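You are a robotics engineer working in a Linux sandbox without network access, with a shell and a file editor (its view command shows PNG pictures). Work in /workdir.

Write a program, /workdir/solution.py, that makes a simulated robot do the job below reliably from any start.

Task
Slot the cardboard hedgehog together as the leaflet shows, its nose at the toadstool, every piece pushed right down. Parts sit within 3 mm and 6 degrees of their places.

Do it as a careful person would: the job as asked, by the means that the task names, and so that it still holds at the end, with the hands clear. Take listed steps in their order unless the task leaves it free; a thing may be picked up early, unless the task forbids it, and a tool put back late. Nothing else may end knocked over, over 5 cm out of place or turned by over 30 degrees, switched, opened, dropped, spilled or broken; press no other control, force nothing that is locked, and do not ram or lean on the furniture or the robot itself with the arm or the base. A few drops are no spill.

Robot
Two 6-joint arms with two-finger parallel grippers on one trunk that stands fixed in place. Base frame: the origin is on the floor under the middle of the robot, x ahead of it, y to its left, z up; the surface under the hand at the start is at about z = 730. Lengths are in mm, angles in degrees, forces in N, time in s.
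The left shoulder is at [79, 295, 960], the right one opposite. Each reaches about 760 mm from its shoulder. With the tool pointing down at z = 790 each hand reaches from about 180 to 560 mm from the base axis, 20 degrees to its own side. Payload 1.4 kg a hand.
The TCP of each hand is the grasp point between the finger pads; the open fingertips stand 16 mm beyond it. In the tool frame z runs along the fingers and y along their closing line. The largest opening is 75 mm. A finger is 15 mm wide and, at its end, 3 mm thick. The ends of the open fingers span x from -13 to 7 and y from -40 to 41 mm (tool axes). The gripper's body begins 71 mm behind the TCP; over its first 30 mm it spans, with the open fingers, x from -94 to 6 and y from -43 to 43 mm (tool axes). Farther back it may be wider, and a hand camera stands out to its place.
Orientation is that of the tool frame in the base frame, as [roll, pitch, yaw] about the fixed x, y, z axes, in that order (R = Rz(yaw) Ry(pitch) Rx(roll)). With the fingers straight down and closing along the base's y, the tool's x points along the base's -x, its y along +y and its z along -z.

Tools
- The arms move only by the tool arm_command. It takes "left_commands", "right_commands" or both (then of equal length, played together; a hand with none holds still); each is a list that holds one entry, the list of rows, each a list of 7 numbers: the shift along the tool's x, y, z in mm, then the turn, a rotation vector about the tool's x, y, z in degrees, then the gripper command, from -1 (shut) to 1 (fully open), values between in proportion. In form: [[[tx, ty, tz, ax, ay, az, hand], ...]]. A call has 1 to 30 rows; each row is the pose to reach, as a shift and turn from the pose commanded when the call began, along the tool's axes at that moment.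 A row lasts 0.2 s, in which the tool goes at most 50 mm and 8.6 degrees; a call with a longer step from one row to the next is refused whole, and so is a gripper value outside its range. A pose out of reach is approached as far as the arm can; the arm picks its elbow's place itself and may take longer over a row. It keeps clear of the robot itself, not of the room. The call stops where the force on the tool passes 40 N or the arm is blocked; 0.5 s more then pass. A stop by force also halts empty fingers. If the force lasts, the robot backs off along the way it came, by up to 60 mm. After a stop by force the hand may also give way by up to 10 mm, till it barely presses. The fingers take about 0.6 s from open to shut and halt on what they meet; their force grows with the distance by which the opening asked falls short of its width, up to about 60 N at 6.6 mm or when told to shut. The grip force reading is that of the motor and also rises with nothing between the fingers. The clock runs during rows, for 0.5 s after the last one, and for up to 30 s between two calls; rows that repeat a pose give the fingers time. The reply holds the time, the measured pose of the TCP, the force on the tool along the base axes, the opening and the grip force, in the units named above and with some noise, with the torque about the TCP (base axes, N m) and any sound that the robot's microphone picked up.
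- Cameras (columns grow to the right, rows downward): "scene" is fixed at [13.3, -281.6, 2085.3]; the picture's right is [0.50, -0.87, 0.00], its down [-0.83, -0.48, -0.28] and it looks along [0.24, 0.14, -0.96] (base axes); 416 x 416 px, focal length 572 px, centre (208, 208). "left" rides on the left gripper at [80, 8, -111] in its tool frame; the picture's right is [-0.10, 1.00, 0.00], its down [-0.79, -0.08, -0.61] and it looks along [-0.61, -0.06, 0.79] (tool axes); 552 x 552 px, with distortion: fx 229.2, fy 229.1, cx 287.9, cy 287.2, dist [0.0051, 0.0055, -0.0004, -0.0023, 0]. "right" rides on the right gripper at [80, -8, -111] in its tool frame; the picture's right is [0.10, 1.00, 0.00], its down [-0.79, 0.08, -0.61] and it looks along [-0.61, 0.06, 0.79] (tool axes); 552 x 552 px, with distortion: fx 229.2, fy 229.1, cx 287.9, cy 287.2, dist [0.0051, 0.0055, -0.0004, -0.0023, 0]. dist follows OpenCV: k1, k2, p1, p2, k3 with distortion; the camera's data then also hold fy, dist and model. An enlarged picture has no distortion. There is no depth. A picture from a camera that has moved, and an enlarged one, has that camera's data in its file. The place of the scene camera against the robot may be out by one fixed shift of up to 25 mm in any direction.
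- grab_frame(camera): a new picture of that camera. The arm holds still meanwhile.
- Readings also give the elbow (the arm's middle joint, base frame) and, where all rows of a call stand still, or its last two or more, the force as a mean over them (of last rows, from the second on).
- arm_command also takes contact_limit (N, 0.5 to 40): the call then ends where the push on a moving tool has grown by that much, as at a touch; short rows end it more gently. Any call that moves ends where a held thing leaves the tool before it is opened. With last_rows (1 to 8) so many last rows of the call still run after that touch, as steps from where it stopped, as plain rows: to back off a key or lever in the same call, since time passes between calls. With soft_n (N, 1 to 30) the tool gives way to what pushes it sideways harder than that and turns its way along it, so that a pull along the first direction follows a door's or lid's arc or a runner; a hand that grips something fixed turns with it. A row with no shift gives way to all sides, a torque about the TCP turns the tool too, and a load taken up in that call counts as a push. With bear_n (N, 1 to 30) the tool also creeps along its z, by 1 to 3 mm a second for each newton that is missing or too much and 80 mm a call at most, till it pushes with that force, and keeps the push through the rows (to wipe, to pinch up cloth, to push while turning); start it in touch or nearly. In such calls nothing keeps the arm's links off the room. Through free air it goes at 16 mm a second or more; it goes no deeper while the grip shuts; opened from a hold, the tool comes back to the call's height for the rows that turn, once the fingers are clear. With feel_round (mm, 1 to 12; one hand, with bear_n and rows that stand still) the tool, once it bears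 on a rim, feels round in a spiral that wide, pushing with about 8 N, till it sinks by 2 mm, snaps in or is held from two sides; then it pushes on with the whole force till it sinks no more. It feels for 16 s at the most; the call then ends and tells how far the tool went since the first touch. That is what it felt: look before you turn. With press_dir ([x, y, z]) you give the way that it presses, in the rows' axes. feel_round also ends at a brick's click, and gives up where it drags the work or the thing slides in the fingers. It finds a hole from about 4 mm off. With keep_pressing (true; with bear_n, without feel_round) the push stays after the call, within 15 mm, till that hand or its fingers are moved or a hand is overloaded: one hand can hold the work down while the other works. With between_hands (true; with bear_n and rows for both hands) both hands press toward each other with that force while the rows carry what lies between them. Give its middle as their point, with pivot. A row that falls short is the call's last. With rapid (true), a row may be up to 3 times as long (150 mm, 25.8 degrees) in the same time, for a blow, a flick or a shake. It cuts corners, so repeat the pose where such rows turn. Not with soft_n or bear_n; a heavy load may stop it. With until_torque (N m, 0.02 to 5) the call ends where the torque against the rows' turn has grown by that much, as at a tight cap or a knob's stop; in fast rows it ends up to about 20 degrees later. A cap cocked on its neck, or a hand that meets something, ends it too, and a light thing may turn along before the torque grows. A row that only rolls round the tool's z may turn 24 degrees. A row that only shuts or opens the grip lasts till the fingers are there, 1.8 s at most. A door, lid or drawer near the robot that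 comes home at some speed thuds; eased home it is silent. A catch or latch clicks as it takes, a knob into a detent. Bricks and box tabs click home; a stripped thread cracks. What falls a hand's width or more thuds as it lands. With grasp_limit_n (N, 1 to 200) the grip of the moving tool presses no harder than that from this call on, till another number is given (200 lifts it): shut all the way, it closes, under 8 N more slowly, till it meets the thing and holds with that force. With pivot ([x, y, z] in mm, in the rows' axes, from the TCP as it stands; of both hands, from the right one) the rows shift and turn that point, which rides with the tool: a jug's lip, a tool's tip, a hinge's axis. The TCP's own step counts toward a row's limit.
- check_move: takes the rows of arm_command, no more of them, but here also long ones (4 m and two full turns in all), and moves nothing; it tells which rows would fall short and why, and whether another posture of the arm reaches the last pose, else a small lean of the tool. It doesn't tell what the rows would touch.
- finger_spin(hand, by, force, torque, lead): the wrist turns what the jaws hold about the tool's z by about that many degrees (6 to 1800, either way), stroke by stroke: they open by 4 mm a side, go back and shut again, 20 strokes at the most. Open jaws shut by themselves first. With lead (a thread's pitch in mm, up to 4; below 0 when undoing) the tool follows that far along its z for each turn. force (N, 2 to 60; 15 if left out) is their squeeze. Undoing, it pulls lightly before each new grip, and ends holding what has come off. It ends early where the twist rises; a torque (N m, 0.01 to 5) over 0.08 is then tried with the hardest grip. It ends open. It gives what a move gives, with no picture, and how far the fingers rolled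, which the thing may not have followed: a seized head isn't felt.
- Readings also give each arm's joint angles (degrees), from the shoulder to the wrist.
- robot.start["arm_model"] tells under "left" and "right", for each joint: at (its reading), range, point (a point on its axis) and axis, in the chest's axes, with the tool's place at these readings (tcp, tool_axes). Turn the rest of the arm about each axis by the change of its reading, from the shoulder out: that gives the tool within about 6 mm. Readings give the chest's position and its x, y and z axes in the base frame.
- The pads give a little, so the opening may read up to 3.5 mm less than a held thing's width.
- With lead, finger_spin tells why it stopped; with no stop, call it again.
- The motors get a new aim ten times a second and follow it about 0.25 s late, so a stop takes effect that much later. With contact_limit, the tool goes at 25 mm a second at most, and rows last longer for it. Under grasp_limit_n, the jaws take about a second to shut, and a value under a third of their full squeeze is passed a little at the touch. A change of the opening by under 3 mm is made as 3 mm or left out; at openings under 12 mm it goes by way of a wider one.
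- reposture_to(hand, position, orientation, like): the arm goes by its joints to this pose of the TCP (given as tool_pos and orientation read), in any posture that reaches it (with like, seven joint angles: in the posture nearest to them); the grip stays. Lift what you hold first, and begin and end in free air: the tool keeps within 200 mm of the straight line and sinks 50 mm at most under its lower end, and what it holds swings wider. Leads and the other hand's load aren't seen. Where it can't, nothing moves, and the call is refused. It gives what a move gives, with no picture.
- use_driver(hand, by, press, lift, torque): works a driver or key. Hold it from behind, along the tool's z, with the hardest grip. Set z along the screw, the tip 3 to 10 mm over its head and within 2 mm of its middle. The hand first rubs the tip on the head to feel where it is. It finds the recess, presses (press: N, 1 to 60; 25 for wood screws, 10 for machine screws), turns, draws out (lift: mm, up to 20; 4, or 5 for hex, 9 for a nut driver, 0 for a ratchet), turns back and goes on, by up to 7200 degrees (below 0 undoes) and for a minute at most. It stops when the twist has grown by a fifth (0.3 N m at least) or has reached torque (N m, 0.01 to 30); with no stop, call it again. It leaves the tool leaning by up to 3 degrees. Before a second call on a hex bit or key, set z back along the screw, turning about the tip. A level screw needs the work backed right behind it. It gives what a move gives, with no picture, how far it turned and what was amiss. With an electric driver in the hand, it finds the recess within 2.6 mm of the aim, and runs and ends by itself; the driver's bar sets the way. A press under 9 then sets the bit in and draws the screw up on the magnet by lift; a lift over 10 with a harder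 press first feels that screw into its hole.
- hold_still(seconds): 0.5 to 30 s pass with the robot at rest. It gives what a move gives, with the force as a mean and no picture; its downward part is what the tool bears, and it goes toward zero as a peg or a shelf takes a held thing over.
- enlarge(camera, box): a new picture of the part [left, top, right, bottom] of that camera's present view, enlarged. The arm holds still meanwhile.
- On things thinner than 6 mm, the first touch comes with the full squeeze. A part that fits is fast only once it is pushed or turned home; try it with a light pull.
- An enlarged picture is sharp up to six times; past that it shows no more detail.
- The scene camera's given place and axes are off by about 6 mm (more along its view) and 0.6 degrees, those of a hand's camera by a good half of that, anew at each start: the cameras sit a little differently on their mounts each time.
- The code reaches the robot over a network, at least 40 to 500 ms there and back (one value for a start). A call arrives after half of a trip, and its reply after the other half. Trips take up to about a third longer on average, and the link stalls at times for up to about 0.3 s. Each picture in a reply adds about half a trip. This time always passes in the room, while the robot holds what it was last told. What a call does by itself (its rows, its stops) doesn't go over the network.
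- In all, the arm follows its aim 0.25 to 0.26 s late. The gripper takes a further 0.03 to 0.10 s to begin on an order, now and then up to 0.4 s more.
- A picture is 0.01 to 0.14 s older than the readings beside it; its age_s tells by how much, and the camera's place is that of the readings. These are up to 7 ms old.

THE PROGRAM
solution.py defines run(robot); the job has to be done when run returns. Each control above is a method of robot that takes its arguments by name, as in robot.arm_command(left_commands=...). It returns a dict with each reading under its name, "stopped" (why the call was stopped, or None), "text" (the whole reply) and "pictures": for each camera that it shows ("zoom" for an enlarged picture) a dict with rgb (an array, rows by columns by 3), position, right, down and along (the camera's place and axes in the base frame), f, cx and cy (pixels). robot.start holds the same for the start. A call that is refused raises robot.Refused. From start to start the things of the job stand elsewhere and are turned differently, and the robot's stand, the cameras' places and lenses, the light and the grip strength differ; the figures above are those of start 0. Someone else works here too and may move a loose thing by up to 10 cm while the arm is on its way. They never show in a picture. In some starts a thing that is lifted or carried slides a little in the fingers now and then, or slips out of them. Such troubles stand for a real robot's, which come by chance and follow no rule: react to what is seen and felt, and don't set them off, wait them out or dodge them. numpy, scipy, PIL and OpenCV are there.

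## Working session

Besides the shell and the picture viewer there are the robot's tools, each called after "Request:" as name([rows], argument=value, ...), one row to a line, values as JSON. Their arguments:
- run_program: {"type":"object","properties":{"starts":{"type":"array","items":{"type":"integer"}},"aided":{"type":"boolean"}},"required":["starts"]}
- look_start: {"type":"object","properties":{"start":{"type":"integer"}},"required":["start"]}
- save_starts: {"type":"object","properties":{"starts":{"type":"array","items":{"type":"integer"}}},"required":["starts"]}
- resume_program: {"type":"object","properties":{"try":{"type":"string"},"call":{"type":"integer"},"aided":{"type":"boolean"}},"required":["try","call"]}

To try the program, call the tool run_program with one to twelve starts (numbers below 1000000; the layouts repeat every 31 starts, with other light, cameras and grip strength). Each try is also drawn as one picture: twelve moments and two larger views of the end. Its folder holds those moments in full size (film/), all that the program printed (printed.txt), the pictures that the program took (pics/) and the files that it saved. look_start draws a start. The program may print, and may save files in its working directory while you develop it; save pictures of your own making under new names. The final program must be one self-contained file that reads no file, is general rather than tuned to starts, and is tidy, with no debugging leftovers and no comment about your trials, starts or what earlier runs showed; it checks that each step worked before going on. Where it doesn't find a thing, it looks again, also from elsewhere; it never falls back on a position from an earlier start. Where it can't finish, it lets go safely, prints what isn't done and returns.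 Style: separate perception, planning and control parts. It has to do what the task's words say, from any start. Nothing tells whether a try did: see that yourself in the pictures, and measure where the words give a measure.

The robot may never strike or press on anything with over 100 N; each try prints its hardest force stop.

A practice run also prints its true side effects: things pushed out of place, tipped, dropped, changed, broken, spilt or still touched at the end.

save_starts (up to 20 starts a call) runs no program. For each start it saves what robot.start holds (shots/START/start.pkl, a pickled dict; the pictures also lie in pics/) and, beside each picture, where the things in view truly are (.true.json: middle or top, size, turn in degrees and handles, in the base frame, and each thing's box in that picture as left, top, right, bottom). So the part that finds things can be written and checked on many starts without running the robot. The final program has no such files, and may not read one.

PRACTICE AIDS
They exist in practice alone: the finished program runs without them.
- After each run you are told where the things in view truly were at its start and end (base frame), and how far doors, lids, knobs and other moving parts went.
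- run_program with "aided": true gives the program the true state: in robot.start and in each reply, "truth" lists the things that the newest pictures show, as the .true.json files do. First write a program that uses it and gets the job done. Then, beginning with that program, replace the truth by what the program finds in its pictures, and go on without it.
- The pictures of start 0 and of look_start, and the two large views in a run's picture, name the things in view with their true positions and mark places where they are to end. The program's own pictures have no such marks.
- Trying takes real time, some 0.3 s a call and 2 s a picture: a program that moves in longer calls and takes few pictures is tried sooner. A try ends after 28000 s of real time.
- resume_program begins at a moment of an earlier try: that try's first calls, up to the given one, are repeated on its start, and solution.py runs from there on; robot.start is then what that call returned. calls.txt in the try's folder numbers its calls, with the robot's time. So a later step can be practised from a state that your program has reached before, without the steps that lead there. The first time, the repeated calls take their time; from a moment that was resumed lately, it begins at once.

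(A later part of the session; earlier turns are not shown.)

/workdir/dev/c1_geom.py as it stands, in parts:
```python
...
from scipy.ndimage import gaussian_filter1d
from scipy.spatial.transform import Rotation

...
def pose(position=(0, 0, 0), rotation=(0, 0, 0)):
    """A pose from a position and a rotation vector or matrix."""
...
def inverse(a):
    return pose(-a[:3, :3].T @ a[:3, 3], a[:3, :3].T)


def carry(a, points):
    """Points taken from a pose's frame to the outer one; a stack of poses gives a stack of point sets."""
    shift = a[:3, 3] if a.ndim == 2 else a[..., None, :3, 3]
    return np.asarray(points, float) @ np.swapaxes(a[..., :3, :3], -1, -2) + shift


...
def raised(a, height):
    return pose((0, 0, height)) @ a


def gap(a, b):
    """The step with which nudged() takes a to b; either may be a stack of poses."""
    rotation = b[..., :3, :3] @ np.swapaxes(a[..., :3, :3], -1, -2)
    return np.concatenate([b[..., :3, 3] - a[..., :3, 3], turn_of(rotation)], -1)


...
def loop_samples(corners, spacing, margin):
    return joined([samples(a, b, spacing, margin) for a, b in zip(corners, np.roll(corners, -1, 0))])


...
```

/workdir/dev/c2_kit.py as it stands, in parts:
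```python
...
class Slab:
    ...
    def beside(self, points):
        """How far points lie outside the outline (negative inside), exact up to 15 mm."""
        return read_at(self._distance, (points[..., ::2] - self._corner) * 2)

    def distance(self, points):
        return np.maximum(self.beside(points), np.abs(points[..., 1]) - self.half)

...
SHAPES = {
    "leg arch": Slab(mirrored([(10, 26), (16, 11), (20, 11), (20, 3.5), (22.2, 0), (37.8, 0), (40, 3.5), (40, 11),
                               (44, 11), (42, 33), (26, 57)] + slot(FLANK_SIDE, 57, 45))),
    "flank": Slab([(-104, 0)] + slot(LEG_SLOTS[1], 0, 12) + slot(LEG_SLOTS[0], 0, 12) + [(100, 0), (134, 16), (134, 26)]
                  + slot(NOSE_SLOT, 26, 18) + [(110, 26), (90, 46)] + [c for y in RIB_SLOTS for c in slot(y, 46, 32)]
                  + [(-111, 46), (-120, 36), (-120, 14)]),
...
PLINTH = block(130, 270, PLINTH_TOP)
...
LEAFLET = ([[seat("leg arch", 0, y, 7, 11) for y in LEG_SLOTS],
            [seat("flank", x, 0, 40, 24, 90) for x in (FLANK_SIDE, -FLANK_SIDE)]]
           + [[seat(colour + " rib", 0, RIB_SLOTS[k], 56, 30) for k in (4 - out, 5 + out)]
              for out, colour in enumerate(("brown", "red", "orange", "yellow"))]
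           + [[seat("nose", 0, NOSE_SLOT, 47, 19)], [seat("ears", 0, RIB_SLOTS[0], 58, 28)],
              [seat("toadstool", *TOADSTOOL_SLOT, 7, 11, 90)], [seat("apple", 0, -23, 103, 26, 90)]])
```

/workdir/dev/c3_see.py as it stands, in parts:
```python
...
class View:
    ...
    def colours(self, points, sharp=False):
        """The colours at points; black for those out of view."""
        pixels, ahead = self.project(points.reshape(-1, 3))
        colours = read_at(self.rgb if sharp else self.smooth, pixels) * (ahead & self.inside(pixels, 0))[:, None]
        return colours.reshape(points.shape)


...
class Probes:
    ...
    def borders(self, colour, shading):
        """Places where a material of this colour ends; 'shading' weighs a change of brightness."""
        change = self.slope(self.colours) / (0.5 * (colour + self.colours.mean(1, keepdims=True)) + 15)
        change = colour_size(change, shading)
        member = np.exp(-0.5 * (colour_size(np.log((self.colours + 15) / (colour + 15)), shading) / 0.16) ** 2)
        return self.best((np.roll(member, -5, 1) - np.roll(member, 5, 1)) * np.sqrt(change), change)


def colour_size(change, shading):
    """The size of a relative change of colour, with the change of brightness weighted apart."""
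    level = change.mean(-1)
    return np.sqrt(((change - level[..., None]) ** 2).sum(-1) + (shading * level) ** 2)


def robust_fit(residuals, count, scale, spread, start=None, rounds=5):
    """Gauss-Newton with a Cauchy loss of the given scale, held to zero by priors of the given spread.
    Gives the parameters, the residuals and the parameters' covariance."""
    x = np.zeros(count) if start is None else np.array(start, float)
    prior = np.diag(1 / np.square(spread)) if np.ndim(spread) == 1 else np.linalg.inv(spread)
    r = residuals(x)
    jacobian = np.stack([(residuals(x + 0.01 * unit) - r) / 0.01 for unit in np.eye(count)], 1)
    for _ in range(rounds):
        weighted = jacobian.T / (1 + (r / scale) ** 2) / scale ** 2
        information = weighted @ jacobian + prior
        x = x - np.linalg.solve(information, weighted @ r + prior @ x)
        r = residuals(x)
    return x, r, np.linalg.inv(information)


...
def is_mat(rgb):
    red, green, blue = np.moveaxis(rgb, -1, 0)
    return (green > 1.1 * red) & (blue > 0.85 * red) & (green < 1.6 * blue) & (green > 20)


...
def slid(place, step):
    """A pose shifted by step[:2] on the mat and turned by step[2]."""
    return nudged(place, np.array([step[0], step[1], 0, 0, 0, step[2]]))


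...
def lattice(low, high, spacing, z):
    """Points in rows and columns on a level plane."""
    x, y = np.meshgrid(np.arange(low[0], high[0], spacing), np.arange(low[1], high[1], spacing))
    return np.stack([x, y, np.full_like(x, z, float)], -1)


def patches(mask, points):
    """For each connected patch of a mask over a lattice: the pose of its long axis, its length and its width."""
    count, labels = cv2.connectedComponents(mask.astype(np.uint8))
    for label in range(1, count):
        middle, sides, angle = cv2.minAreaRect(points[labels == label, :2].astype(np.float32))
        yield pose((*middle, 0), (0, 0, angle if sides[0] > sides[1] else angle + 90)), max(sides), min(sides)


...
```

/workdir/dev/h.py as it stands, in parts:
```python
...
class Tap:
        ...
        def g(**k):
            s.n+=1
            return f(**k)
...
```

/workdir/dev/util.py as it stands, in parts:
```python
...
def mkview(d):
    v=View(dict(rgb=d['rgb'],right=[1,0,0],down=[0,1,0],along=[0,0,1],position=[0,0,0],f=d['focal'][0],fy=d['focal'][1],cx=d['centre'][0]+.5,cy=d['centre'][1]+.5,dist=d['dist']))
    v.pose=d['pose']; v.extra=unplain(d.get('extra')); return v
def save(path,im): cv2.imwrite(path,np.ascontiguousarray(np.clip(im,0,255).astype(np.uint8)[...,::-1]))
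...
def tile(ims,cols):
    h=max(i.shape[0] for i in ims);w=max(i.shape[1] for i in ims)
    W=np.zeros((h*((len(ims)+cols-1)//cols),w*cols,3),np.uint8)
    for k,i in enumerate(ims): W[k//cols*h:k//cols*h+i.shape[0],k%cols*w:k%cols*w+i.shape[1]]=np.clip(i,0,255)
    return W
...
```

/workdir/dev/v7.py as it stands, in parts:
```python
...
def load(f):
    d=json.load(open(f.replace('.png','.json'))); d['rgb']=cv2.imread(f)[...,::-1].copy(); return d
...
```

Request:
run_program(starts=[13,20,11,3,30,0])

```text
start 13: the program ran to its end; ended at 54 s after 40 calls; force stops 0; side effects: none; picture: runs/027_start13/film.png
truly, at the start (base frame, mm): leg arch middle [550.0, 260.0, 778.0], turned -90.0 degrees; leg arch middle [550.0, -360.0, 778.0], turned -90.0 degrees; hedgehog flank middle [400.0, -43.0, 773.0], turned -90.0 degrees; hedgehog flank middle [345.0, -43.0, 773.0], turned -90.0 degrees; yellow spiny rib middle [550.0, 170.0, 777.0], turned -90.0 degrees; orange spiny rib middle [550.0, 125.0, 781.0], turned -90.0 degrees; red spiny rib middle [385.0, 215.0, 785.0], turned -90.0 degrees; brown spiny rib middle [385.0, 125.0, 788.0], turned -90.0 degrees; brown spiny rib middle [385.0, -315.0, 788.0], turned -90.0 degrees; red spiny rib middle [385.0, -225.0, 785.0], turned -90.0 degrees; orange spiny rib middle [550.0, -270.0, 781.0], turned -90.0 degrees; yellow spiny rib middle [385.0, -270.0, 777.0], turned -90.0 degrees; ear piece middle [550.0, 215.0, 775.0], turned -90.0 degrees; nose piece middle [550.0, -225.0, 767.0], turned -90.0 degrees; card apple middle [385.0, -360.0, 783.0], turned 0.0 degrees; card toadstool middle [385.0, 260.0, 776.0], turned 0.0 degrees
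truly, at the end (base frame, mm): leg arch middle [550.0, 260.0, 778.0], turned -90.0 degrees; leg arch middle [550.0, -360.0, 778.0], turned -90.0 degrees; hedgehog flank middle [400.0, -43.0, 773.0], turned -90.0 degrees; hedgehog flank middle [345.0, -43.0, 773.0], turned -90.0 degrees; yellow spiny rib middle [550.0, 170.0, 777.0], turned -90.0 degrees; orange spiny rib middle [550.0, 125.0, 781.0], turned -90.0 degrees; red spiny rib middle [385.0, 215.0, 785.0], turned -90.0 degrees; brown spiny rib middle [385.0, 125.0, 788.0], turned -90.0 degrees; brown spiny rib middle [385.0, -315.0, 788.0], turned -90.0 degrees; red spiny rib middle [385.0, -225.0, 785.0], turned -90.0 degrees; orange spiny rib middle [550.0, -270.0, 781.0], turned -90.0 degrees; yellow spiny rib middle [385.0, -270.0, 777.0], turned -90.0 degrees; ear piece middle [550.0, 215.0, 775.0], turned -90.0 degrees; nose piece middle [550.0, -225.0, 767.0], turned -90.0 degrees; card apple middle [385.0, -360.0, 783.0], turned 0.0 degrees; card toadstool middle [385.0, 260.0, 776.0], turned 0.0 degrees

start 20: the program ran to its end; ended at 60 s after 40 calls; force stops 0; side effects: none; picture: runs/027_start20/film.png
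truly, at the start (base frame, mm): leg arch middle [500.0, 210.0, 778.0], turned -90.0 degrees; leg arch middle [500.0, -410.0, 778.0], turned -90.0 degrees; hedgehog flank middle [350.0, -93.0, 773.0], turned -90.0 degrees; hedgehog flank middle [295.0, -93.0, 773.0], turned -90.0 degrees; yellow spiny rib middle [500.0, 120.0, 777.0], turned -90.0 degrees; orange spiny rib middle [500.0, 75.0, 781.0], turned -90.0 degrees; red spiny rib middle [335.0, 165.0, 785.0], turned -90.0 degrees; brown spiny rib middle [335.0, 75.0, 788.0], turned -90.0 degrees; brown spiny rib middle [335.0, -365.0, 788.0], turned -90.0 degrees; red spiny rib middle [335.0, -275.0, 785.0], turned -90.0 degrees; orange spiny rib middle [500.0, -320.0, 781.0], turned -90.0 degrees; yellow spiny rib middle [335.0, -320.0, 777.0], turned -90.0 degrees; ear piece middle [500.0, 165.0, 775.0], turned -90.0 degrees; nose piece middle [500.0, -275.0, 767.0], turned -90.0 degrees; card apple middle [335.0, -410.0, 783.0], turned 0.0 degrees; card toadstool middle [335.0, 210.0, 776.0], turned 0.0 degrees
truly, at the end (base frame, mm): leg arch middle [500.0, 210.0, 778.0], turned -90.0 degrees; leg arch middle [500.0, -410.0, 778.0], turned -90.0 degrees; hedgehog flank middle [350.0, -93.0, 773.0], turned -90.0 degrees; hedgehog flank middle [295.0, -93.0, 773.0], turned -90.0 degrees; yellow spiny rib middle [500.0, 120.0, 777.0], turned -90.0 degrees; orange spiny rib middle [500.0, 75.0, 781.0], turned -90.0 degrees; red spiny rib middle [335.0, 165.0, 785.0], turned -90.0 degrees; brown spiny rib middle [335.0, 75.0, 788.0], turned -90.0 degrees; brown spiny rib middle [335.0, -365.0, 788.0], turned -90.0 degrees; red spiny rib middle [335.0, -275.0, 785.0], turned -90.0 degrees; orange spiny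 rib middle [500.0, -320.0, 781.0], turned -90.0 degrees; yellow spiny rib middle [335.0, -320.0, 777.0], turned -90.0 degrees; ear piece middle [500.0, 165.0, 775.0], turned -90.0 degrees; nose piece middle [500.0, -275.0, 767.0], turned -90.0 degrees; card apple middle [335.0, -410.0, 783.0], turned 0.0 degrees; card toadstool middle [335.0, 210.0, 776.0], turned 0.0 degrees

start 11: the program ran to its end; ended at 57 s after 40 calls; force stops 0; side effects: none; picture: runs/027_start11/film.png
truly, at the start (base frame, mm): leg arch middle [500.0, 160.0, 778.0], turned -90.0 degrees; leg arch middle [500.0, -460.0, 778.0], turned -90.0 degrees; hedgehog flank middle [350.0, -143.0, 773.0], turned -90.0 degrees; hedgehog flank middle [295.0, -143.0, 773.0], turned -90.0 degrees; yellow spiny rib middle [500.0, 70.0, 777.0], turned -90.0 degrees; orange spiny rib middle [500.0, 25.0, 781.0], turned -90.0 degrees; red spiny rib middle [335.0, 115.0, 785.0], turned -90.0 degrees; brown spiny rib middle [335.0, 25.0, 788.0], turned -90.0 degrees; brown spiny rib middle [335.0, -415.0, 788.0], turned -90.0 degrees; red spiny rib middle [335.0, -325.0, 785.0], turned -90.0 degrees; orange spiny rib middle [500.0, -370.0, 781.0], turned -90.0 degrees; yellow spiny rib middle [335.0, -370.0, 777.0], turned -90.0 degrees; ear piece middle [500.0, 115.0, 775.0], turned -90.0 degrees; nose piece middle [500.0, -325.0, 767.0], turned -90.0 degrees; card apple middle [335.0, -460.0, 783.0], turned 0.0 degrees; card toadstool middle [335.0, 160.0, 776.0], turned 0.0 degrees
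truly, at the end (base frame, mm): leg arch middle [500.0, 160.0, 778.0], turned -90.0 degrees; leg arch middle [500.0, -460.0, 778.0], turned -90.0 degrees; hedgehog flank middle [350.0, -143.0, 773.0], turned -90.0 degrees; hedgehog flank middle [295.0, -143.0, 773.0], turned -90.0 degrees; yellow spiny rib middle [500.0, 70.0, 777.0], turned -90.0 degrees; orange spiny rib middle [500.0, 25.0, 781.0], turned -90.0 degrees; red spiny rib middle [335.0, 115.0, 785.0], turned -90.0 degrees; brown spiny rib middle [335.0, 25.0, 788.0], turned -90.0 degrees; brown spiny rib middle [335.0, -415.0, 788.0], turned -90.0 degrees; red spiny rib middle [335.0, -325.0, 785.0], turned -90.0 degrees; orange spiny rib middle [500.0, -370.0, 781.0], turned -90.0 degrees; yellow spiny rib middle [335.0, -370.0, 777.0], turned -90.0 degrees; ear piece middle [500.0, 115.0, 775.0], turned -90.0 degrees; nose piece middle [500.0, -325.0, 767.0], turned -90.0 degrees; card apple middle [335.0, -460.0, 783.0], turned 0.0 degrees; hedgehog board middle [415.0, -150.0, 747.0], turned -90.0 degrees

start 3: the program ran to its end; ended at 60 s after 40 calls; force stops 0; side effects: none; picture: runs/027_start3/film.png
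truly, at the start (base frame, mm): leg arch middle [550.0, 310.0, 778.0], turned -90.0 degrees; leg arch middle [550.0, -310.0, 778.0], turned -90.0 degrees; hedgehog flank middle [400.0, 7.0, 773.0], turned -90.0 degrees; hedgehog flank middle [345.0, 7.0, 773.0], turned -90.0 degrees; yellow spiny rib middle [550.0, 220.0, 777.0], turned -90.0 degrees; orange spiny rib middle [550.0, 175.0, 781.0], turned -90.0 degrees; red spiny rib middle [385.0, 265.0, 785.0], turned -90.0 degrees; brown spiny rib middle [385.0, 175.0, 788.0], turned -90.0 degrees; brown spiny rib middle [385.0, -265.0, 788.0], turned -90.0 degrees; red spiny rib middle [385.0, -175.0, 785.0], turned -90.0 degrees; orange spiny rib middle [550.0, -220.0, 781.0], turned -90.0 degrees; yellow spiny rib middle [385.0, -220.0, 777.0], turned -90.0 degrees; ear piece middle [550.0, 265.0, 775.0], turned -90.0 degrees; nose piece middle [550.0, -175.0, 767.0], turned -90.0 degrees; card apple middle [385.0, -310.0, 783.0], turned 0.0 degrees; card toadstool middle [385.0, 310.0, 776.0], turned 0.0 degrees
truly, at the end (base frame, mm): leg arch middle [550.0, 310.0, 778.0], turned -90.0 degrees; leg arch middle [550.0, -310.0, 778.0], turned -90.0 degrees; hedgehog flank middle [400.0, 7.0, 773.0], turned -90.0 degrees; hedgehog flank middle [345.0, 7.0, 773.0], turned -90.0 degrees; yellow spiny rib middle [550.0, 220.0, 777.0], turned -90.0 degrees; orange spiny rib middle [550.0, 175.0, 781.0], turned -90.0 degrees; red spiny rib middle [385.0, 265.0, 785.0], turned -90.0 degrees; brown spiny rib middle [385.0, 175.0, 788.0], turned -90.0 degrees; brown spiny rib middle [385.0, -265.0, 788.0], turned -90.0 degrees; red spiny rib middle [385.0, -175.0, 785.0], turned -90.0 degrees; orange spiny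 rib middle [550.0, -220.0, 781.0], turned -90.0 degrees; yellow spiny rib middle [385.0, -220.0, 777.0], turned -90.0 degrees; ear piece middle [550.0, 265.0, 775.0], turned -90.0 degrees; nose piece middle [550.0, -175.0, 767.0], turned -90.0 degrees; card apple middle [385.0, -310.0, 783.0], turned 0.0 degrees; card toadstool middle [385.0, 310.0, 776.0], turned 0.0 degrees

start 30: the program ran to its end; ended at 73 s after 40 calls; force stops 0; side effects: none; picture: runs/027_start30/film.png
truly, at the start (base frame, mm): leg arch middle [450.0, 360.0, 778.0], turned -90.0 degrees; leg arch middle [450.0, -260.0, 778.0], turned -90.0 degrees; hedgehog flank middle [300.0, 57.0, 773.0], turned -90.0 degrees; hedgehog flank middle [245.0, 57.0, 773.0], turned -90.0 degrees; yellow spiny rib middle [450.0, 270.0, 777.0], turned -90.0 degrees; orange spiny rib middle [450.0, 225.0, 781.0], turned -90.0 degrees; red spiny rib middle [285.0, 315.0, 785.0], turned -90.0 degrees; brown spiny rib middle [285.0, 225.0, 788.0], turned -90.0 degrees; brown spiny rib middle [285.0, -215.0, 788.0], turned -90.0 degrees; red spiny rib middle [285.0, -125.0, 785.0], turned -90.0 degrees; orange spiny rib middle [450.0, -170.0, 781.0], turned -90.0 degrees; yellow spiny rib middle [285.0, -170.0, 777.0], turned -90.0 degrees; ear piece middle [450.0, 315.0, 775.0], turned -90.0 degrees; nose piece middle [450.0, -125.0, 767.0], turned -90.0 degrees; card apple middle [285.0, -260.0, 783.0], turned 0.0 degrees; card toadstool middle [285.0, 360.0, 776.0], turned 0.0 degrees
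truly, at the end (base frame, mm): leg arch middle [450.0, 360.0, 778.0], turned -90.0 degrees; leg arch middle [450.0, -260.0, 778.0], turned -90.0 degrees; hedgehog flank middle [300.0, 57.0, 773.0], turned -90.0 degrees; hedgehog flank middle [245.0, 57.0, 773.0], turned -90.0 degrees; yellow spiny rib middle [450.0, 270.0, 777.0], turned -90.0 degrees; orange spiny rib middle [450.0, 225.0, 781.0], turned -90.0 degrees; red spiny rib middle [285.0, 315.0, 785.0], turned -90.0 degrees; brown spiny rib middle [285.0, 225.0, 788.0], turned -90.0 degrees; brown spiny rib middle [285.0, -215.0, 788.0], turned -90.0 degrees; red spiny rib middle [285.0, -125.0, 785.0], turned -90.0 degrees; orange spiny rib middle [450.0, -170.0, 781.0], turned -90.0 degrees; yellow spiny rib middle [285.0, -170.0, 777.0], turned -90.0 degrees; ear piece middle [450.0, 315.0, 775.0], turned -90.0 degrees; nose piece middle [450.0, -125.0, 767.0], turned -90.0 degrees; card apple middle [285.0, -260.0, 783.0], turned 0.0 degrees; card toadstool middle [285.0, 360.0, 776.0], turned 0.0 degrees

start 0: the program ran to its end; ended at 74 s after 40 calls; force stops 0; side effects: none; picture: runs/027_start0/film.png
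truly, at the start (base frame, mm): leg arch middle [450.0, 210.0, 778.0], turned -90.0 degrees; leg arch middle [450.0, -410.0, 778.0], turned -90.0 degrees; hedgehog flank middle [300.0, -93.0, 773.0], turned -90.0 degrees; hedgehog flank middle [245.0, -93.0, 773.0], turned -90.0 degrees; yellow spiny rib middle [450.0, 120.0, 777.0], turned -90.0 degrees; orange spiny rib middle [450.0, 75.0, 781.0], turned -90.0 degrees; red spiny rib middle [285.0, 165.0, 785.0], turned -90.0 degrees; brown spiny rib middle [285.0, 75.0, 788.0], turned -90.0 degrees; brown spiny rib middle [285.0, -365.0, 788.0], turned -90.0 degrees; red spiny rib middle [285.0, -275.0, 785.0], turned -90.0 degrees; orange spiny rib middle [450.0, -320.0, 781.0], turned -90.0 degrees; yellow spiny rib middle [285.0, -320.0, 777.0], turned -90.0 degrees; ear piece middle [450.0, 165.0, 775.0], turned -90.0 degrees; nose piece middle [450.0, -275.0, 767.0], turned -90.0 degrees; card apple middle [285.0, -410.0, 783.0], turned 0.0 degrees; card toadstool middle [285.0, 210.0, 776.0], turned 0.0 degrees
truly, at the end (base frame, mm): leg arch middle [450.0, 210.0, 778.0], turned -90.0 degrees; leg arch middle [450.0, -410.0, 778.0], turned -90.0 degrees; hedgehog flank middle [300.0, -93.0, 773.0], turned -90.0 degrees; hedgehog flank middle [245.0, -93.0, 773.0], turned -90.0 degrees; yellow spiny rib middle [450.0, 120.0, 777.0], turned -90.0 degrees; orange spiny rib middle [450.0, 75.0, 781.0], turned -90.0 degrees; red spiny rib middle [285.0, 165.0, 785.0], turned -90.0 degrees; brown spiny rib middle [285.0, 75.0, 788.0], turned -90.0 degrees; brown spiny rib middle [285.0, -365.0, 788.0], turned -90.0 degrees; red spiny rib middle [285.0, -275.0, 785.0], turned -90.0 degrees; orange spiny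 rib middle [450.0, -320.0, 781.0], turned -90.0 degrees; yellow spiny rib middle [285.0, -320.0, 777.0], turned -90.0 degrees; ear piece middle [450.0, 165.0, 775.0], turned -90.0 degrees; nose piece middle [450.0, -275.0, 767.0], turned -90.0 degrees; card apple middle [285.0, -410.0, 783.0], turned 0.0 degrees; card toadstool middle [285.0, 210.0, 776.0], turned 0.0 degrees
```

```bash
cd /workdir && grep -v "^ov" runs/027_start20/log.txt | cut -c1-170; grep -h "^calib" runs/027_*/log.txt; grep -h "again\|UNSOUND" runs/027_*/log.txt; grep -h doubt runs/027_*/log.txt | sed 's/.*doubt//' | awk '{print $2/$1, $1, $2}' | sort -n | tail -5; grep "^ov" runs/027_start11/log.txt runs/027_start3/log.txt -h
```

```text
search left 20 40 ((288), (0), (1.0), (1.0)) [-21.9 107.3   2.5   5.2   1.4  -2.5] [35. 35. 54. 78. 95. 19.]
left look [-0.3 -0.7 -0.   0.1 -0.1  0. ] doubt 3.0 0.4 277 600 1.0 0.86 [10.2  0.1 -0. ]
left look [ 5.  -0.5 -4.5  0.5 -1.   0. ] doubt 12.7 10.1 278 441 1.0 0.84 [10.1  0.2 -0. ]
left look [-0.3 -3.  -3.4  0.7  0.  -0. ] doubt 10.0 3.5 288 385 1.0 0.68 [10.1  0.2 -0. ]
left look [ 0.5 -0.5  4.8 -0.5 -0.2  0.2] doubt 7.0 6.2 280 513 1.0 0.83 [10.   0.2 -0. ]
left look [-0.1 -1.2 -0.7 -0.1 -0.  -0.1] doubt 5.9 2.0 279 516 1.0 0.75 [10.1  0.3 -0. ]
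left look [-0.2 -0.7 -0.1 -0.2 -0.3  0. ] doubt 5.5 2.2 284 364 1.0 0.83 [10.1  0.4 -0. ]
   again [((22), (129), (0.05), (0.13)), ((253), (708), (0.95), (0.86)), ((239), (344), (1.0), (0.04))]
left look [ -5.8  10.2 -11.4   2.3   2.2   0. ] doubt 8.9 31.5 253 708 0.95 0.86 [10.2  0.3 -0. ]
fingers [-2.92 -0.84  6.04  0.33 -0.29 -0.31] 0.9883720930232558
calib [  0.2   1.    0.4   2.9   2.6  -2.4   1.    0.1  -0.9  -0.2  -0.4   0.1 -18.9  33.6  -3.1  -0.1   0.1  -2.2] [470.1 -96.7 746.9  -0.1   0.1   0.4]
search right 20 40 ((286), (0), (0.9879518072289156), (1.0)) [  6.  -36.4  -1.3  -0.8  -1.7   3.5] [18. 27. 68. 72. 94. 15.]
right look [ 0.   0.4  0.2 -0.1  0.   0. ] doubt 3.0 0.2 286 339 0.99 0.7 [10.1  0.3  0. ]
right look [-0.1  0.9 -0.  -0.  -0.1  0.1] doubt 10.3 1.0 288 332 1.0 0.59 [ 9.8  0.3 -0. ]
right look [-2.4  1.2 -0.2 -0.3 -0.4  0.1] doubt 8.2 1.5 287 259 0.99 0.54 [ 9.6  0.3 -0. ]
right look [ 1.8 -0.5  0.3  0.2  0.3 -0.2] doubt 7.8 0.7 280 354 1.0 0.53 [ 9.6  0.3 -0. ]
right look [ 0.4 -0.5  0.3  0.1  0.  -0. ] doubt 5.8 0.5 279 329 0.99 0.46 [ 9.6  0.1 -0. ]
right look [-0.7  0.5  0.1 -0.  -0.1 -0.1] doubt 5.2 0.4 248 240 0.97 0.49 [ 9.6 -0.1  0. ]
right look [-0.1 -0.6 -1.1 -0.2 -0.   0.1] doubt 8.6 1.6 247 605 1.0 0.71 [9.9 0.2 0. ]
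fingers [ 0.64 -3.05 -0.11  0.02 -0.13  0.08] 0.9767441860465116
calib [ 0.3  0.1 -0.1 -1.2  1.1 -0.8  0.4 -0.1 -1.2 -0.1 -0.3 -0.  11.8 -3.   0.   0.   0.1  0.8] [ 477.8 -101.   750.     0.     0.1    0. ]
calib [ -0.2   0.4   0.5   1.6  -0.9   1.8   0.4  -0.7   0.    0.1  -0.3  -0.  -13.5   2.   -0.6  -0.    0.1   1.7] [ 417.2 -106.4  749.4   -0.     0.1   -0.2]
calib [-0.1 -0.  -0.2 -1.8 -0.9  0.8  1.3 -0.4  0.6 -0.  -0.3  0.  14.  12.7  1.4  0.   0.1 -0.6] [ 435.  -101.2  751.4    0.     0.1    0.1]
calib [ -0.9   0.6  -0.1   1.9  -2.8   1.    1.1  -0.7  -3.   -0.1  -0.   -0.  -18.5   0.1  -1.4  -0.1   0.1   1.4] [ 470.9 -153.2  748.6   -0.1    0.1   -0.2]
calib [ -0.3  -0.    0.7   1.4  -0.6  -0.1  -0.2  -0.    0.4  -0.3  -0.3  -0.  -15.3  -0.9   1.4  -0.    0.    0. ] [ 463.  -151.5  751.4   -0.     0.     0.1]
calib [ -0.4   1.    0.8   2.8  -0.4  -0.7  -0.1  -1.1   0.5   0.1  -0.3   0.1 -24.7  17.7  -1.9  -0.1   0.1  -0.6] [510.1 -46.7 748.1  -0.1   0.1   0.3]
calib [  0.4   0.2   0.5   1.    0.3   2.   -1.3   0.1  -1.    0.2  -0.1   0.1 -10.1  -3.   -0.6   0.1   0.   -1.6] [511.5 -45.7 749.4   0.1  -0.    0.6]
calib [  0.2   1.    0.4   2.9   2.6  -2.4   1.    0.1  -0.9  -0.2  -0.4   0.1 -18.9  33.6  -3.1  -0.1   0.1  -2.2] [470.1 -96.7 746.9  -0.1   0.1   0.4]
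calib [ 0.3  0.1 -0.1 -1.2  1.1 -0.8  0.4 -0.1 -1.2 -0.1 -0.3 -0.  11.8 -3.   0.   0.   0.1  0.8] [ 477.8 -101.   750.     0.     0.1    0. ]
calib [  0.    0.4   0.6   1.7  -0.5   0.7   0.3  -0.2  -1.   -0.   -0.3  -0.  -16.8   8.8  -1.   -0.1   0.1   0.6] [517.9  -0.6 749.   -0.1   0.1  -0.4]
calib [  0.8   0.5   0.3   3.5   1.9   1.    0.1   0.6  -0.3   0.   -0.3   0.  -23.2 -23.1  -1.    0.1   0.1  -0.6] [507.2   2.8 749.    0.1   0.    0.6]
calib [ 0.6  0.1 -0.1 -0.5  0.9  2.1  1.   0.1 -1.7  0.  -0.3 -0.1  5.3 -5.2 -2.8 -0.1  0.   1.7] [434.   46.1 747.2  -0.1   0.   -0.3]
calib [ 0.2 -0.  -0.8 -2.2  1.3 -1.5 -0.3  0.1  0.7  0.1  0.  -0.1 22.7  8.9  2.5  0.1  0.   1.4] [438.3  43.  752.5   0.1   0.   -0.2]
   again [((22), (129), (0.05), (0.13)), ((253), (708), (0.95), (0.86)), ((239), (344), (1.0), (0.04))]
0.625 6.4 4.0
0.735632 8.7 6.4
0.795276 12.7 10.1
0.885714 7.0 6.2
3.53933 8.9 31.5
ov [ 58.  42.  45.  75. 106.  39.] [-247.   98.  311.]
ov [ 68.  37.  58.  69. 120.  62.] [-306.   48.  273.]
ov [ 49.  36.  53.  79. 103.  46.] [-221.  137.  334.]
ov [ 40.  18.  79.  69. 101.  37.] [-222.  228.  333.]
ov [27.  7. 94. 64. 98. 24.] [-221.  318.  332.]
ov [22.  3. 97. 66. 96. 21.] [-220.  -47.  331.]
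ov [ 34. -23. 126.  50. 107.  30.] [-307.  -46.  275.]
ov [  4.  -2. 102.  65.  92.   4.] [-223. -137.  332.]
ov [-14.  -0. 100.  65.  87. -14.] [-223. -227.  333.]
ov [-30.   8.  91.  67.  84. -30.] [-223. -318.  333.]
ov [38. 32. 59. 76. 99. 36.] [-223.   46.  330.]
ov [ 49.   9.  98.  49. 112.  44.] [-307.   48.  272.]
ov [27. 19. 77. 69. 96. 25.] [-222.  136.  335.]
ov [13. 12. 87. 65. 93. 12.] [-221.  226.  332.]
ov [-2. 10. 90. 64. 90. -3.] [-223.  317.  332.]
ov [38. 30. 61. 73. 96. 36.] [-220.  -50.  333.]
ov [ 50.   7. 100.  48. 110.  45.] [-306.  -50.  274.]
ov [27. 17. 80. 67. 94. 25.] [-222. -138.  334.]
ov [13. 10. 89. 63. 91. 12.] [-222. -227.  333.]
ov [-2.  7. 92. 62. 88. -4.] [-222. -317.  332.]
```

```bash
cd /workdir && cat > dev/d1.py <<'EOF'
import sys,time; sys.path.insert(0,'/workdir/dev')
from util import *
def loadov(run):
    out=pickle.load(open(run+'/out.pkl','rb')); vs=[mkview(out[k]) for k in out if k.startswith('ov')]
    return [(v,v.extra[1]) for v in vs], vs[-1].extra[0]
if __name__=='__main__':
    ims=[]
    for s in (13,20,0,3):
        sights,plinth=loadov(f'runs/027_start{s}')
        points=lattice((-240,-370),(130,370),1,10)
        votes=sum(is_mat(v.colours(points)).astype(int) for v,_ in sights)
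        im=np.zeros(votes.shape+(3,),np.uint8); im[...]=(votes*25)[...,None]; im[votes==0]=(255,0,0); im[votes==1]=(255,255,0); im[votes==2]=(0,120,255)
        ims.append(im)
    save('pics/m.png',tile(ims,4))
EOF
python3 dev/d1.py
```

```text
(no output)
```

View /workdir/pics/m.png

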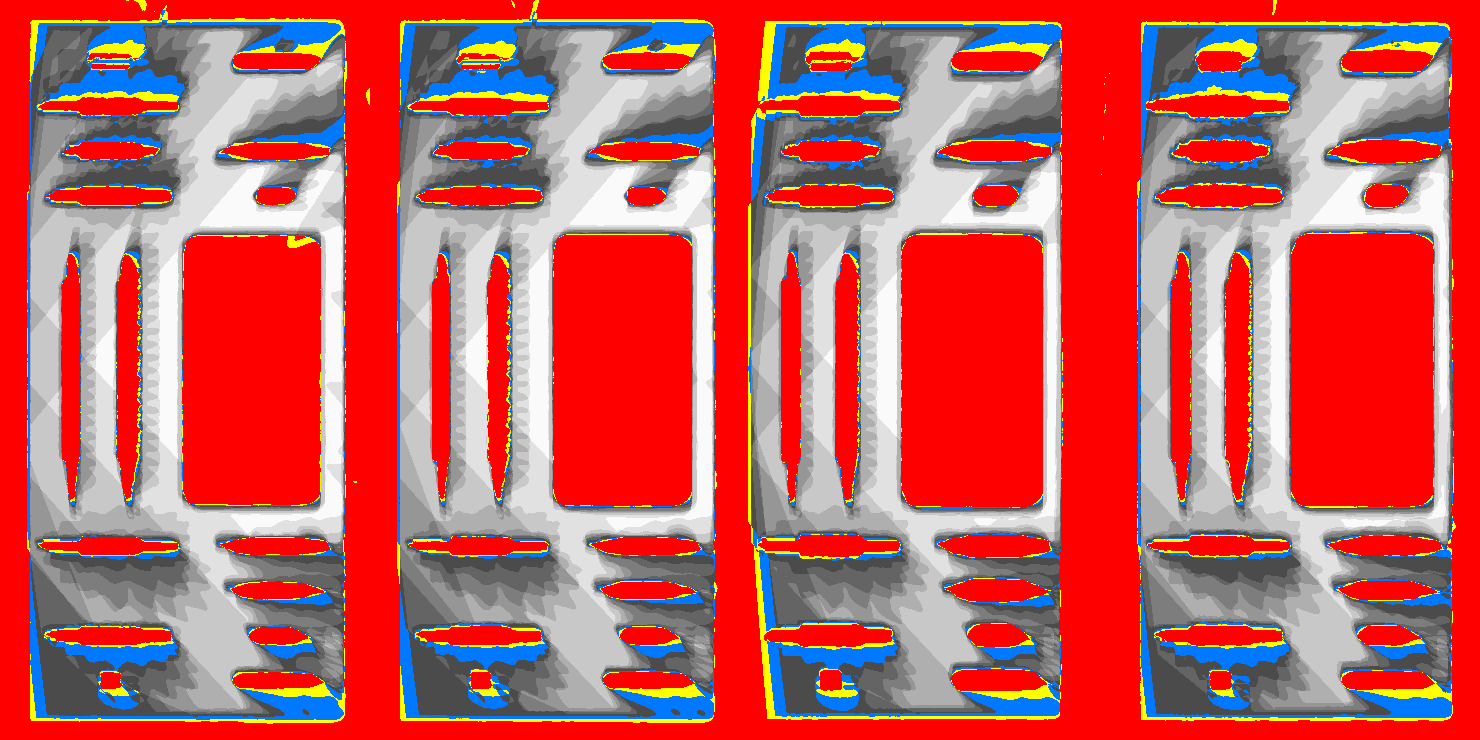

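```bash
cd /workdir && python3 - <<'EOF'
p='/workdir/dev/c3_see.py'
s=open(p).read()
s=s.replace('''        member = np.exp(-0.5 * (colour_size(np.log((self.colours + 15) / (colour + 15)), shading) / 0.16) ** 2)
''','''        member = likeness(self.colours, colour, shading)
''')
s=s.replace('''def robust_fit(''','''def likeness(colours, colour, shading):
    """From 1 for the same material down to 0."""
    return np.exp(-0.5 * (colour_size(np.log((colours + 15) / (colour + 15)), shading) / 0.16) ** 2)


def robust_fit(''')
s=s.rstrip('\n')+'''


def find_footprints(views, known):
    """Patches of the mat that no view shows bare, apart from the known things: (pose, length, width) of each."""
    points = lattice((-300, -420), (180, 420), 1, 10)
    covered = ~np.any([is_mat(view.colours(points)) for view in views], 0)
    for operation in (cv2.MORPH_CLOSE, cv2.MORPH_OPEN):
        covered = cv2.morphologyEx(covered.astype(np.uint8), operation, np.ones((5, 5), np.uint8))
    found = [(place, length, width) for place, length, width in patches(covered, points) if 12 < length < 290 and 8 < width < 50]
    return [patch for patch in found if all(slab.distance(carry(inverse(at), raised(patch[0], 6)[:3, 3])) > 3 for slab, at in known)]


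def outline_scores(shape, places, views):
    """How well a shape at each of some nearby places matches the pictures: of one colour inside, of others outside."""
    points, directions = loop_samples(np.insert(shape.outline, 1, 0, axis=1), 5, 2)
    outward = np.cross(directions, (0, -1, 0))
    usable = (points[:, 2] > 15) & (shape.beside(points - 2.5 * outward) < -1.5) & (shape.beside(points + 3 * outward) > 2)
    points, outward = points[usable], outward[usable]
    scores = []
    for view in views:
        eye = carry(inverse(places[len(places) // 2]), view.pose[:3, 3])
        if abs(eye[1]) < 0.2 * np.linalg.norm(eye):
            continue
        near = np.array([0, np.sign(eye[1]) * shape.half, 0])
        beyond = np.where(((eye - points) * outward).sum(1, keepdims=True) > 0, -near, near)
        inside, outside = (view.colours(carry(places, part), sharp=True)
                           for part in (points + near - 2.5 * outward, points + beyond + 3 * outward))
        colour = np.median(inside, axis=1, keepdims=True)
        match = (likeness(inside, colour, 0.3) * (1 - likeness(outside, colour, 0.3)) * outside.any(-1)).mean(1)
        scores.append(match * ~is_mat(colour[:, 0]))
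    return np.sort(scores + [np.zeros(len(places))] * 3, axis=0)[-3:].mean(0)


def match_shape(shape, footprint, views):
    """The best score of a shape that stands on a footprint, and its pose there."""
    place, length, width = footprint
    reach = shape.high[0] - shape.low[0]
    if not reach - 35 < length < reach + 35:
        return 0, place
    best = 0, place
    for yaw in range(0, 360 if shape.high[0] + shape.low[0] > 1 else 180, 180 if length > 2 * width else 30):
        start = place @ pose(rotation=(0, 0, yaw)) @ pose((-(shape.low[0] + shape.high[0]) / 2, 0, 0))
        for size in (1, 0.4):
            steps = np.stack(np.meshgrid(*[np.arange(-2, 3)] * 3), -1).reshape(-1, 3) * size * (4, 2, 200 / reach)
            places = np.array([start @ slid(np.eye(4), step) for step in steps])
            scores = outline_scores(shape, places, views)
            start = places[scores.argmax()]
        best = max(best, (scores.max(), start), key=lambda entry: entry[0])
    return best


def recognise(names, views, known):
    """Finds the named pieces standing on the mat; gives (name, pose) for those that are there."""
    footprints = find_footprints(views, known)
    table = [{name: match_shape(SHAPES[name], footprint, views) for name in set(names)} for footprint in footprints]
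    scores = np.array([[row[name][0] for name in names] for row in table]).reshape(-1, len(names))
    recognise.last = table
    return [(names[k], table[i][names[k]][1]) for i, k in zip(*linear_sum_assignment(-scores)) if scores[i, k] > 0.25]
'''
open(p,'w').write(s)
p='/workdir/dev/c1_geom.py'
s=open(p).read()
s=s.replace("from scipy.spatial.transform","from scipy.optimize import linear_sum_assignment\nfrom scipy.spatial.transform")
open(p,'w').write(s)
EOF
cat > dev/d2.py <<'EOF'
from d1 import *
HOME=[('leg arch',25,310,0),('leg arch',25,-310,0),('flank',-125,0,90),('flank',-180,0,90),('ears',25,265,0),('yellow rib',25,220,0),('orange rib',25,175,0),('nose',25,-175,0),('orange rib',25,-220,0),
('toadstool',-140,310,0),('red rib',-140,265,0),('brown rib',-140,175,0),('red rib',-140,-175,0),('yellow rib',-140,-220,0),('brown rib',-140,-265,0),('apple',-140,-310,0)]
names=[s.name for st in LEAFLET for s in st]
V='-v' in sys.argv
for run in [a for a in sys.argv[1:] if a[0]!='-']:
    sights,plinth=loadov(run); t=time.time()
    found=recognise(names,[v for v,_ in sights],[(PLINTH,plinth)]); t=time.time()-t
    rows=[]
    for n,x,y,a in HOME:
        T=plinth@pose((x,y,0),(0,0,a))
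        row=min(recognise.last,key=lambda r:np.linalg.norm(r[n][1][:2,3]-T[:2,3]))
        got=min(found,key=lambda f:np.linalg.norm(f[1][:2,3]-T[:2,3])); g=gap(np.eye(4),inverse(T)@got[1])[[0,1,5]]
        if n!='flank': g[2]=(g[2]+90)%180-90
        other=max((v[0],k) for k,v in row.items() if k!=n)
        rows.append((row[n][0],row[n][0]-other[0],*np.abs(g),got[0]==n))
        if V or got[0]!=n: print(f'   {n:11s}',got[0]==n,round(row[n][0],2),other[1],round(other[0],2),g.round(1))
    r=np.array(rows); print(run[-8:],len(recognise.last),len(found),int(r[:,5].sum()),'min score/margin',r[:,:2].min(0).round(2),'max err',r[:,2:5].max(0).round(1),round(t,1),'s')
EOF
python3 dev/d2.py -v runs/027_start13; python3 dev/d2.py runs/027_start{20,0,3,11,30}
```

```text
   leg arch    True 0.65 apple 0.53 [1.2 1.2 0.9]
   leg arch    True 0.61 apple 0.5 [0.5 0.2 0.9]
   flank       True 0.76 yellow rib 0 [ 0.1 -4.6  0.3]
   flank       True 0.52 yellow rib 0 [ 0.7 -1.4 -0.3]
   ears        True 0.77 nose 0.58 [0.6 0.5 1.3]
   yellow rib  True 0.74 apple 0.56 [0.7 0.8 0.8]
   orange rib  True 0.72 yellow rib 0.72 [-0.8  0.2  0.3]
   nose        True 0.66 toadstool 0.37 [-1.   5.4 -6.4]
   orange rib  True 0.88 yellow rib 0.74 [-0.1 -0.2 -0. ]
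   toadstool   True 0.42 nose 0.41 [ 0.7  2.1 -8.4]
   red rib     True 0.72 orange rib 0.67 [ 0.2 -0.2  0.6]
   brown rib   True 0.85 red rib 0.57 [-0.3  0.6 -0. ]
   red rib     True 0.87 orange rib 0.74 [ 0.1  0.6 -0. ]
   yellow rib  True 0.81 orange rib 0.51 [-0.6  0.6 -0. ]
   brown rib   True 0.84 red rib 0.55 [ 1.1 -0.2 -0. ]
   apple       False 0 brown rib 0.84 [ 1.1 44.8 -0. ]
_start13 15 15 15 min score/margin [ 0.   -0.84] max err [ 1.2 44.8  8.4] 2.1 s
   apple       False 0 brown rib 0.82 [ 1.4 44.6 -0.6]
_start20 16 16 15 min score/margin [ 0.   -0.82] max err [ 4.  44.6 12.7] 2.1 s
   red rib     False 0 toadstool 0.38 [  0.4  46.9 -10.5]
   brown rib   False 0 toadstool 0.38 [  0.4 136.9 -10.5]
   brown rib   False 0 nose 0.59 [ -1.7 -41.2  -2.1]
7_start0 13 13 13 min score/margin [ 0.   -0.59] max err [  1.7 136.9  10.5] 1.9 s
7_start3 16 16 16 min score/margin [ 0.38 -0.14] max err [ 1.7  4.8 10.6] 2.7 s
_start11 16 16 16 min score/margin [ 0.38 -0.02] max err [ 1.5  4.7 10.5] 2.3 s
   toadstool   False 0.42 nose 0.54 [ -1.  -45.3  -0.2]
   apple       False 0 brown rib 0.82 [ 1.  44.9 -0.5]
_start30 19 16 14 min score/margin [ 0.   -0.82] max err [ 2.  45.3  2.7] 3.3 s
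```

```bash
cd /workdir; ls dev; wc -l dev/c*.py
```

```text
G.pkl
_core.py
ba.py
ba1.py
bad.py
base0.py
bl.py
bl2.py
c1_geom.py
c2_kit.py
c3_see.py
c4_plan.py
c5_arm.py
c6_build.py
camlib.py
d1.py
d2.py
h.py
id1.py
id2.py
kin.py
mk.sh
mont.py
old_arm.py
pl.py
reach.py
s1.py
s2.py
show.py
st.py
t1.py
t2.py
t3.py
t4.py
t5.py
t_shapes.py
util.py
v1.py
v2.py
v3.py
v4.py
v5.py
v6.py
v7.py
v8.py
  147 dev/c1_geom.py
  164 dev/c2_kit.py
  437 dev/c3_see.py
  159 dev/c4_plan.py
  202 dev/c5_arm.py
  307 dev/c6_build.py
   24 dev/camlib.py
 1440 total
```

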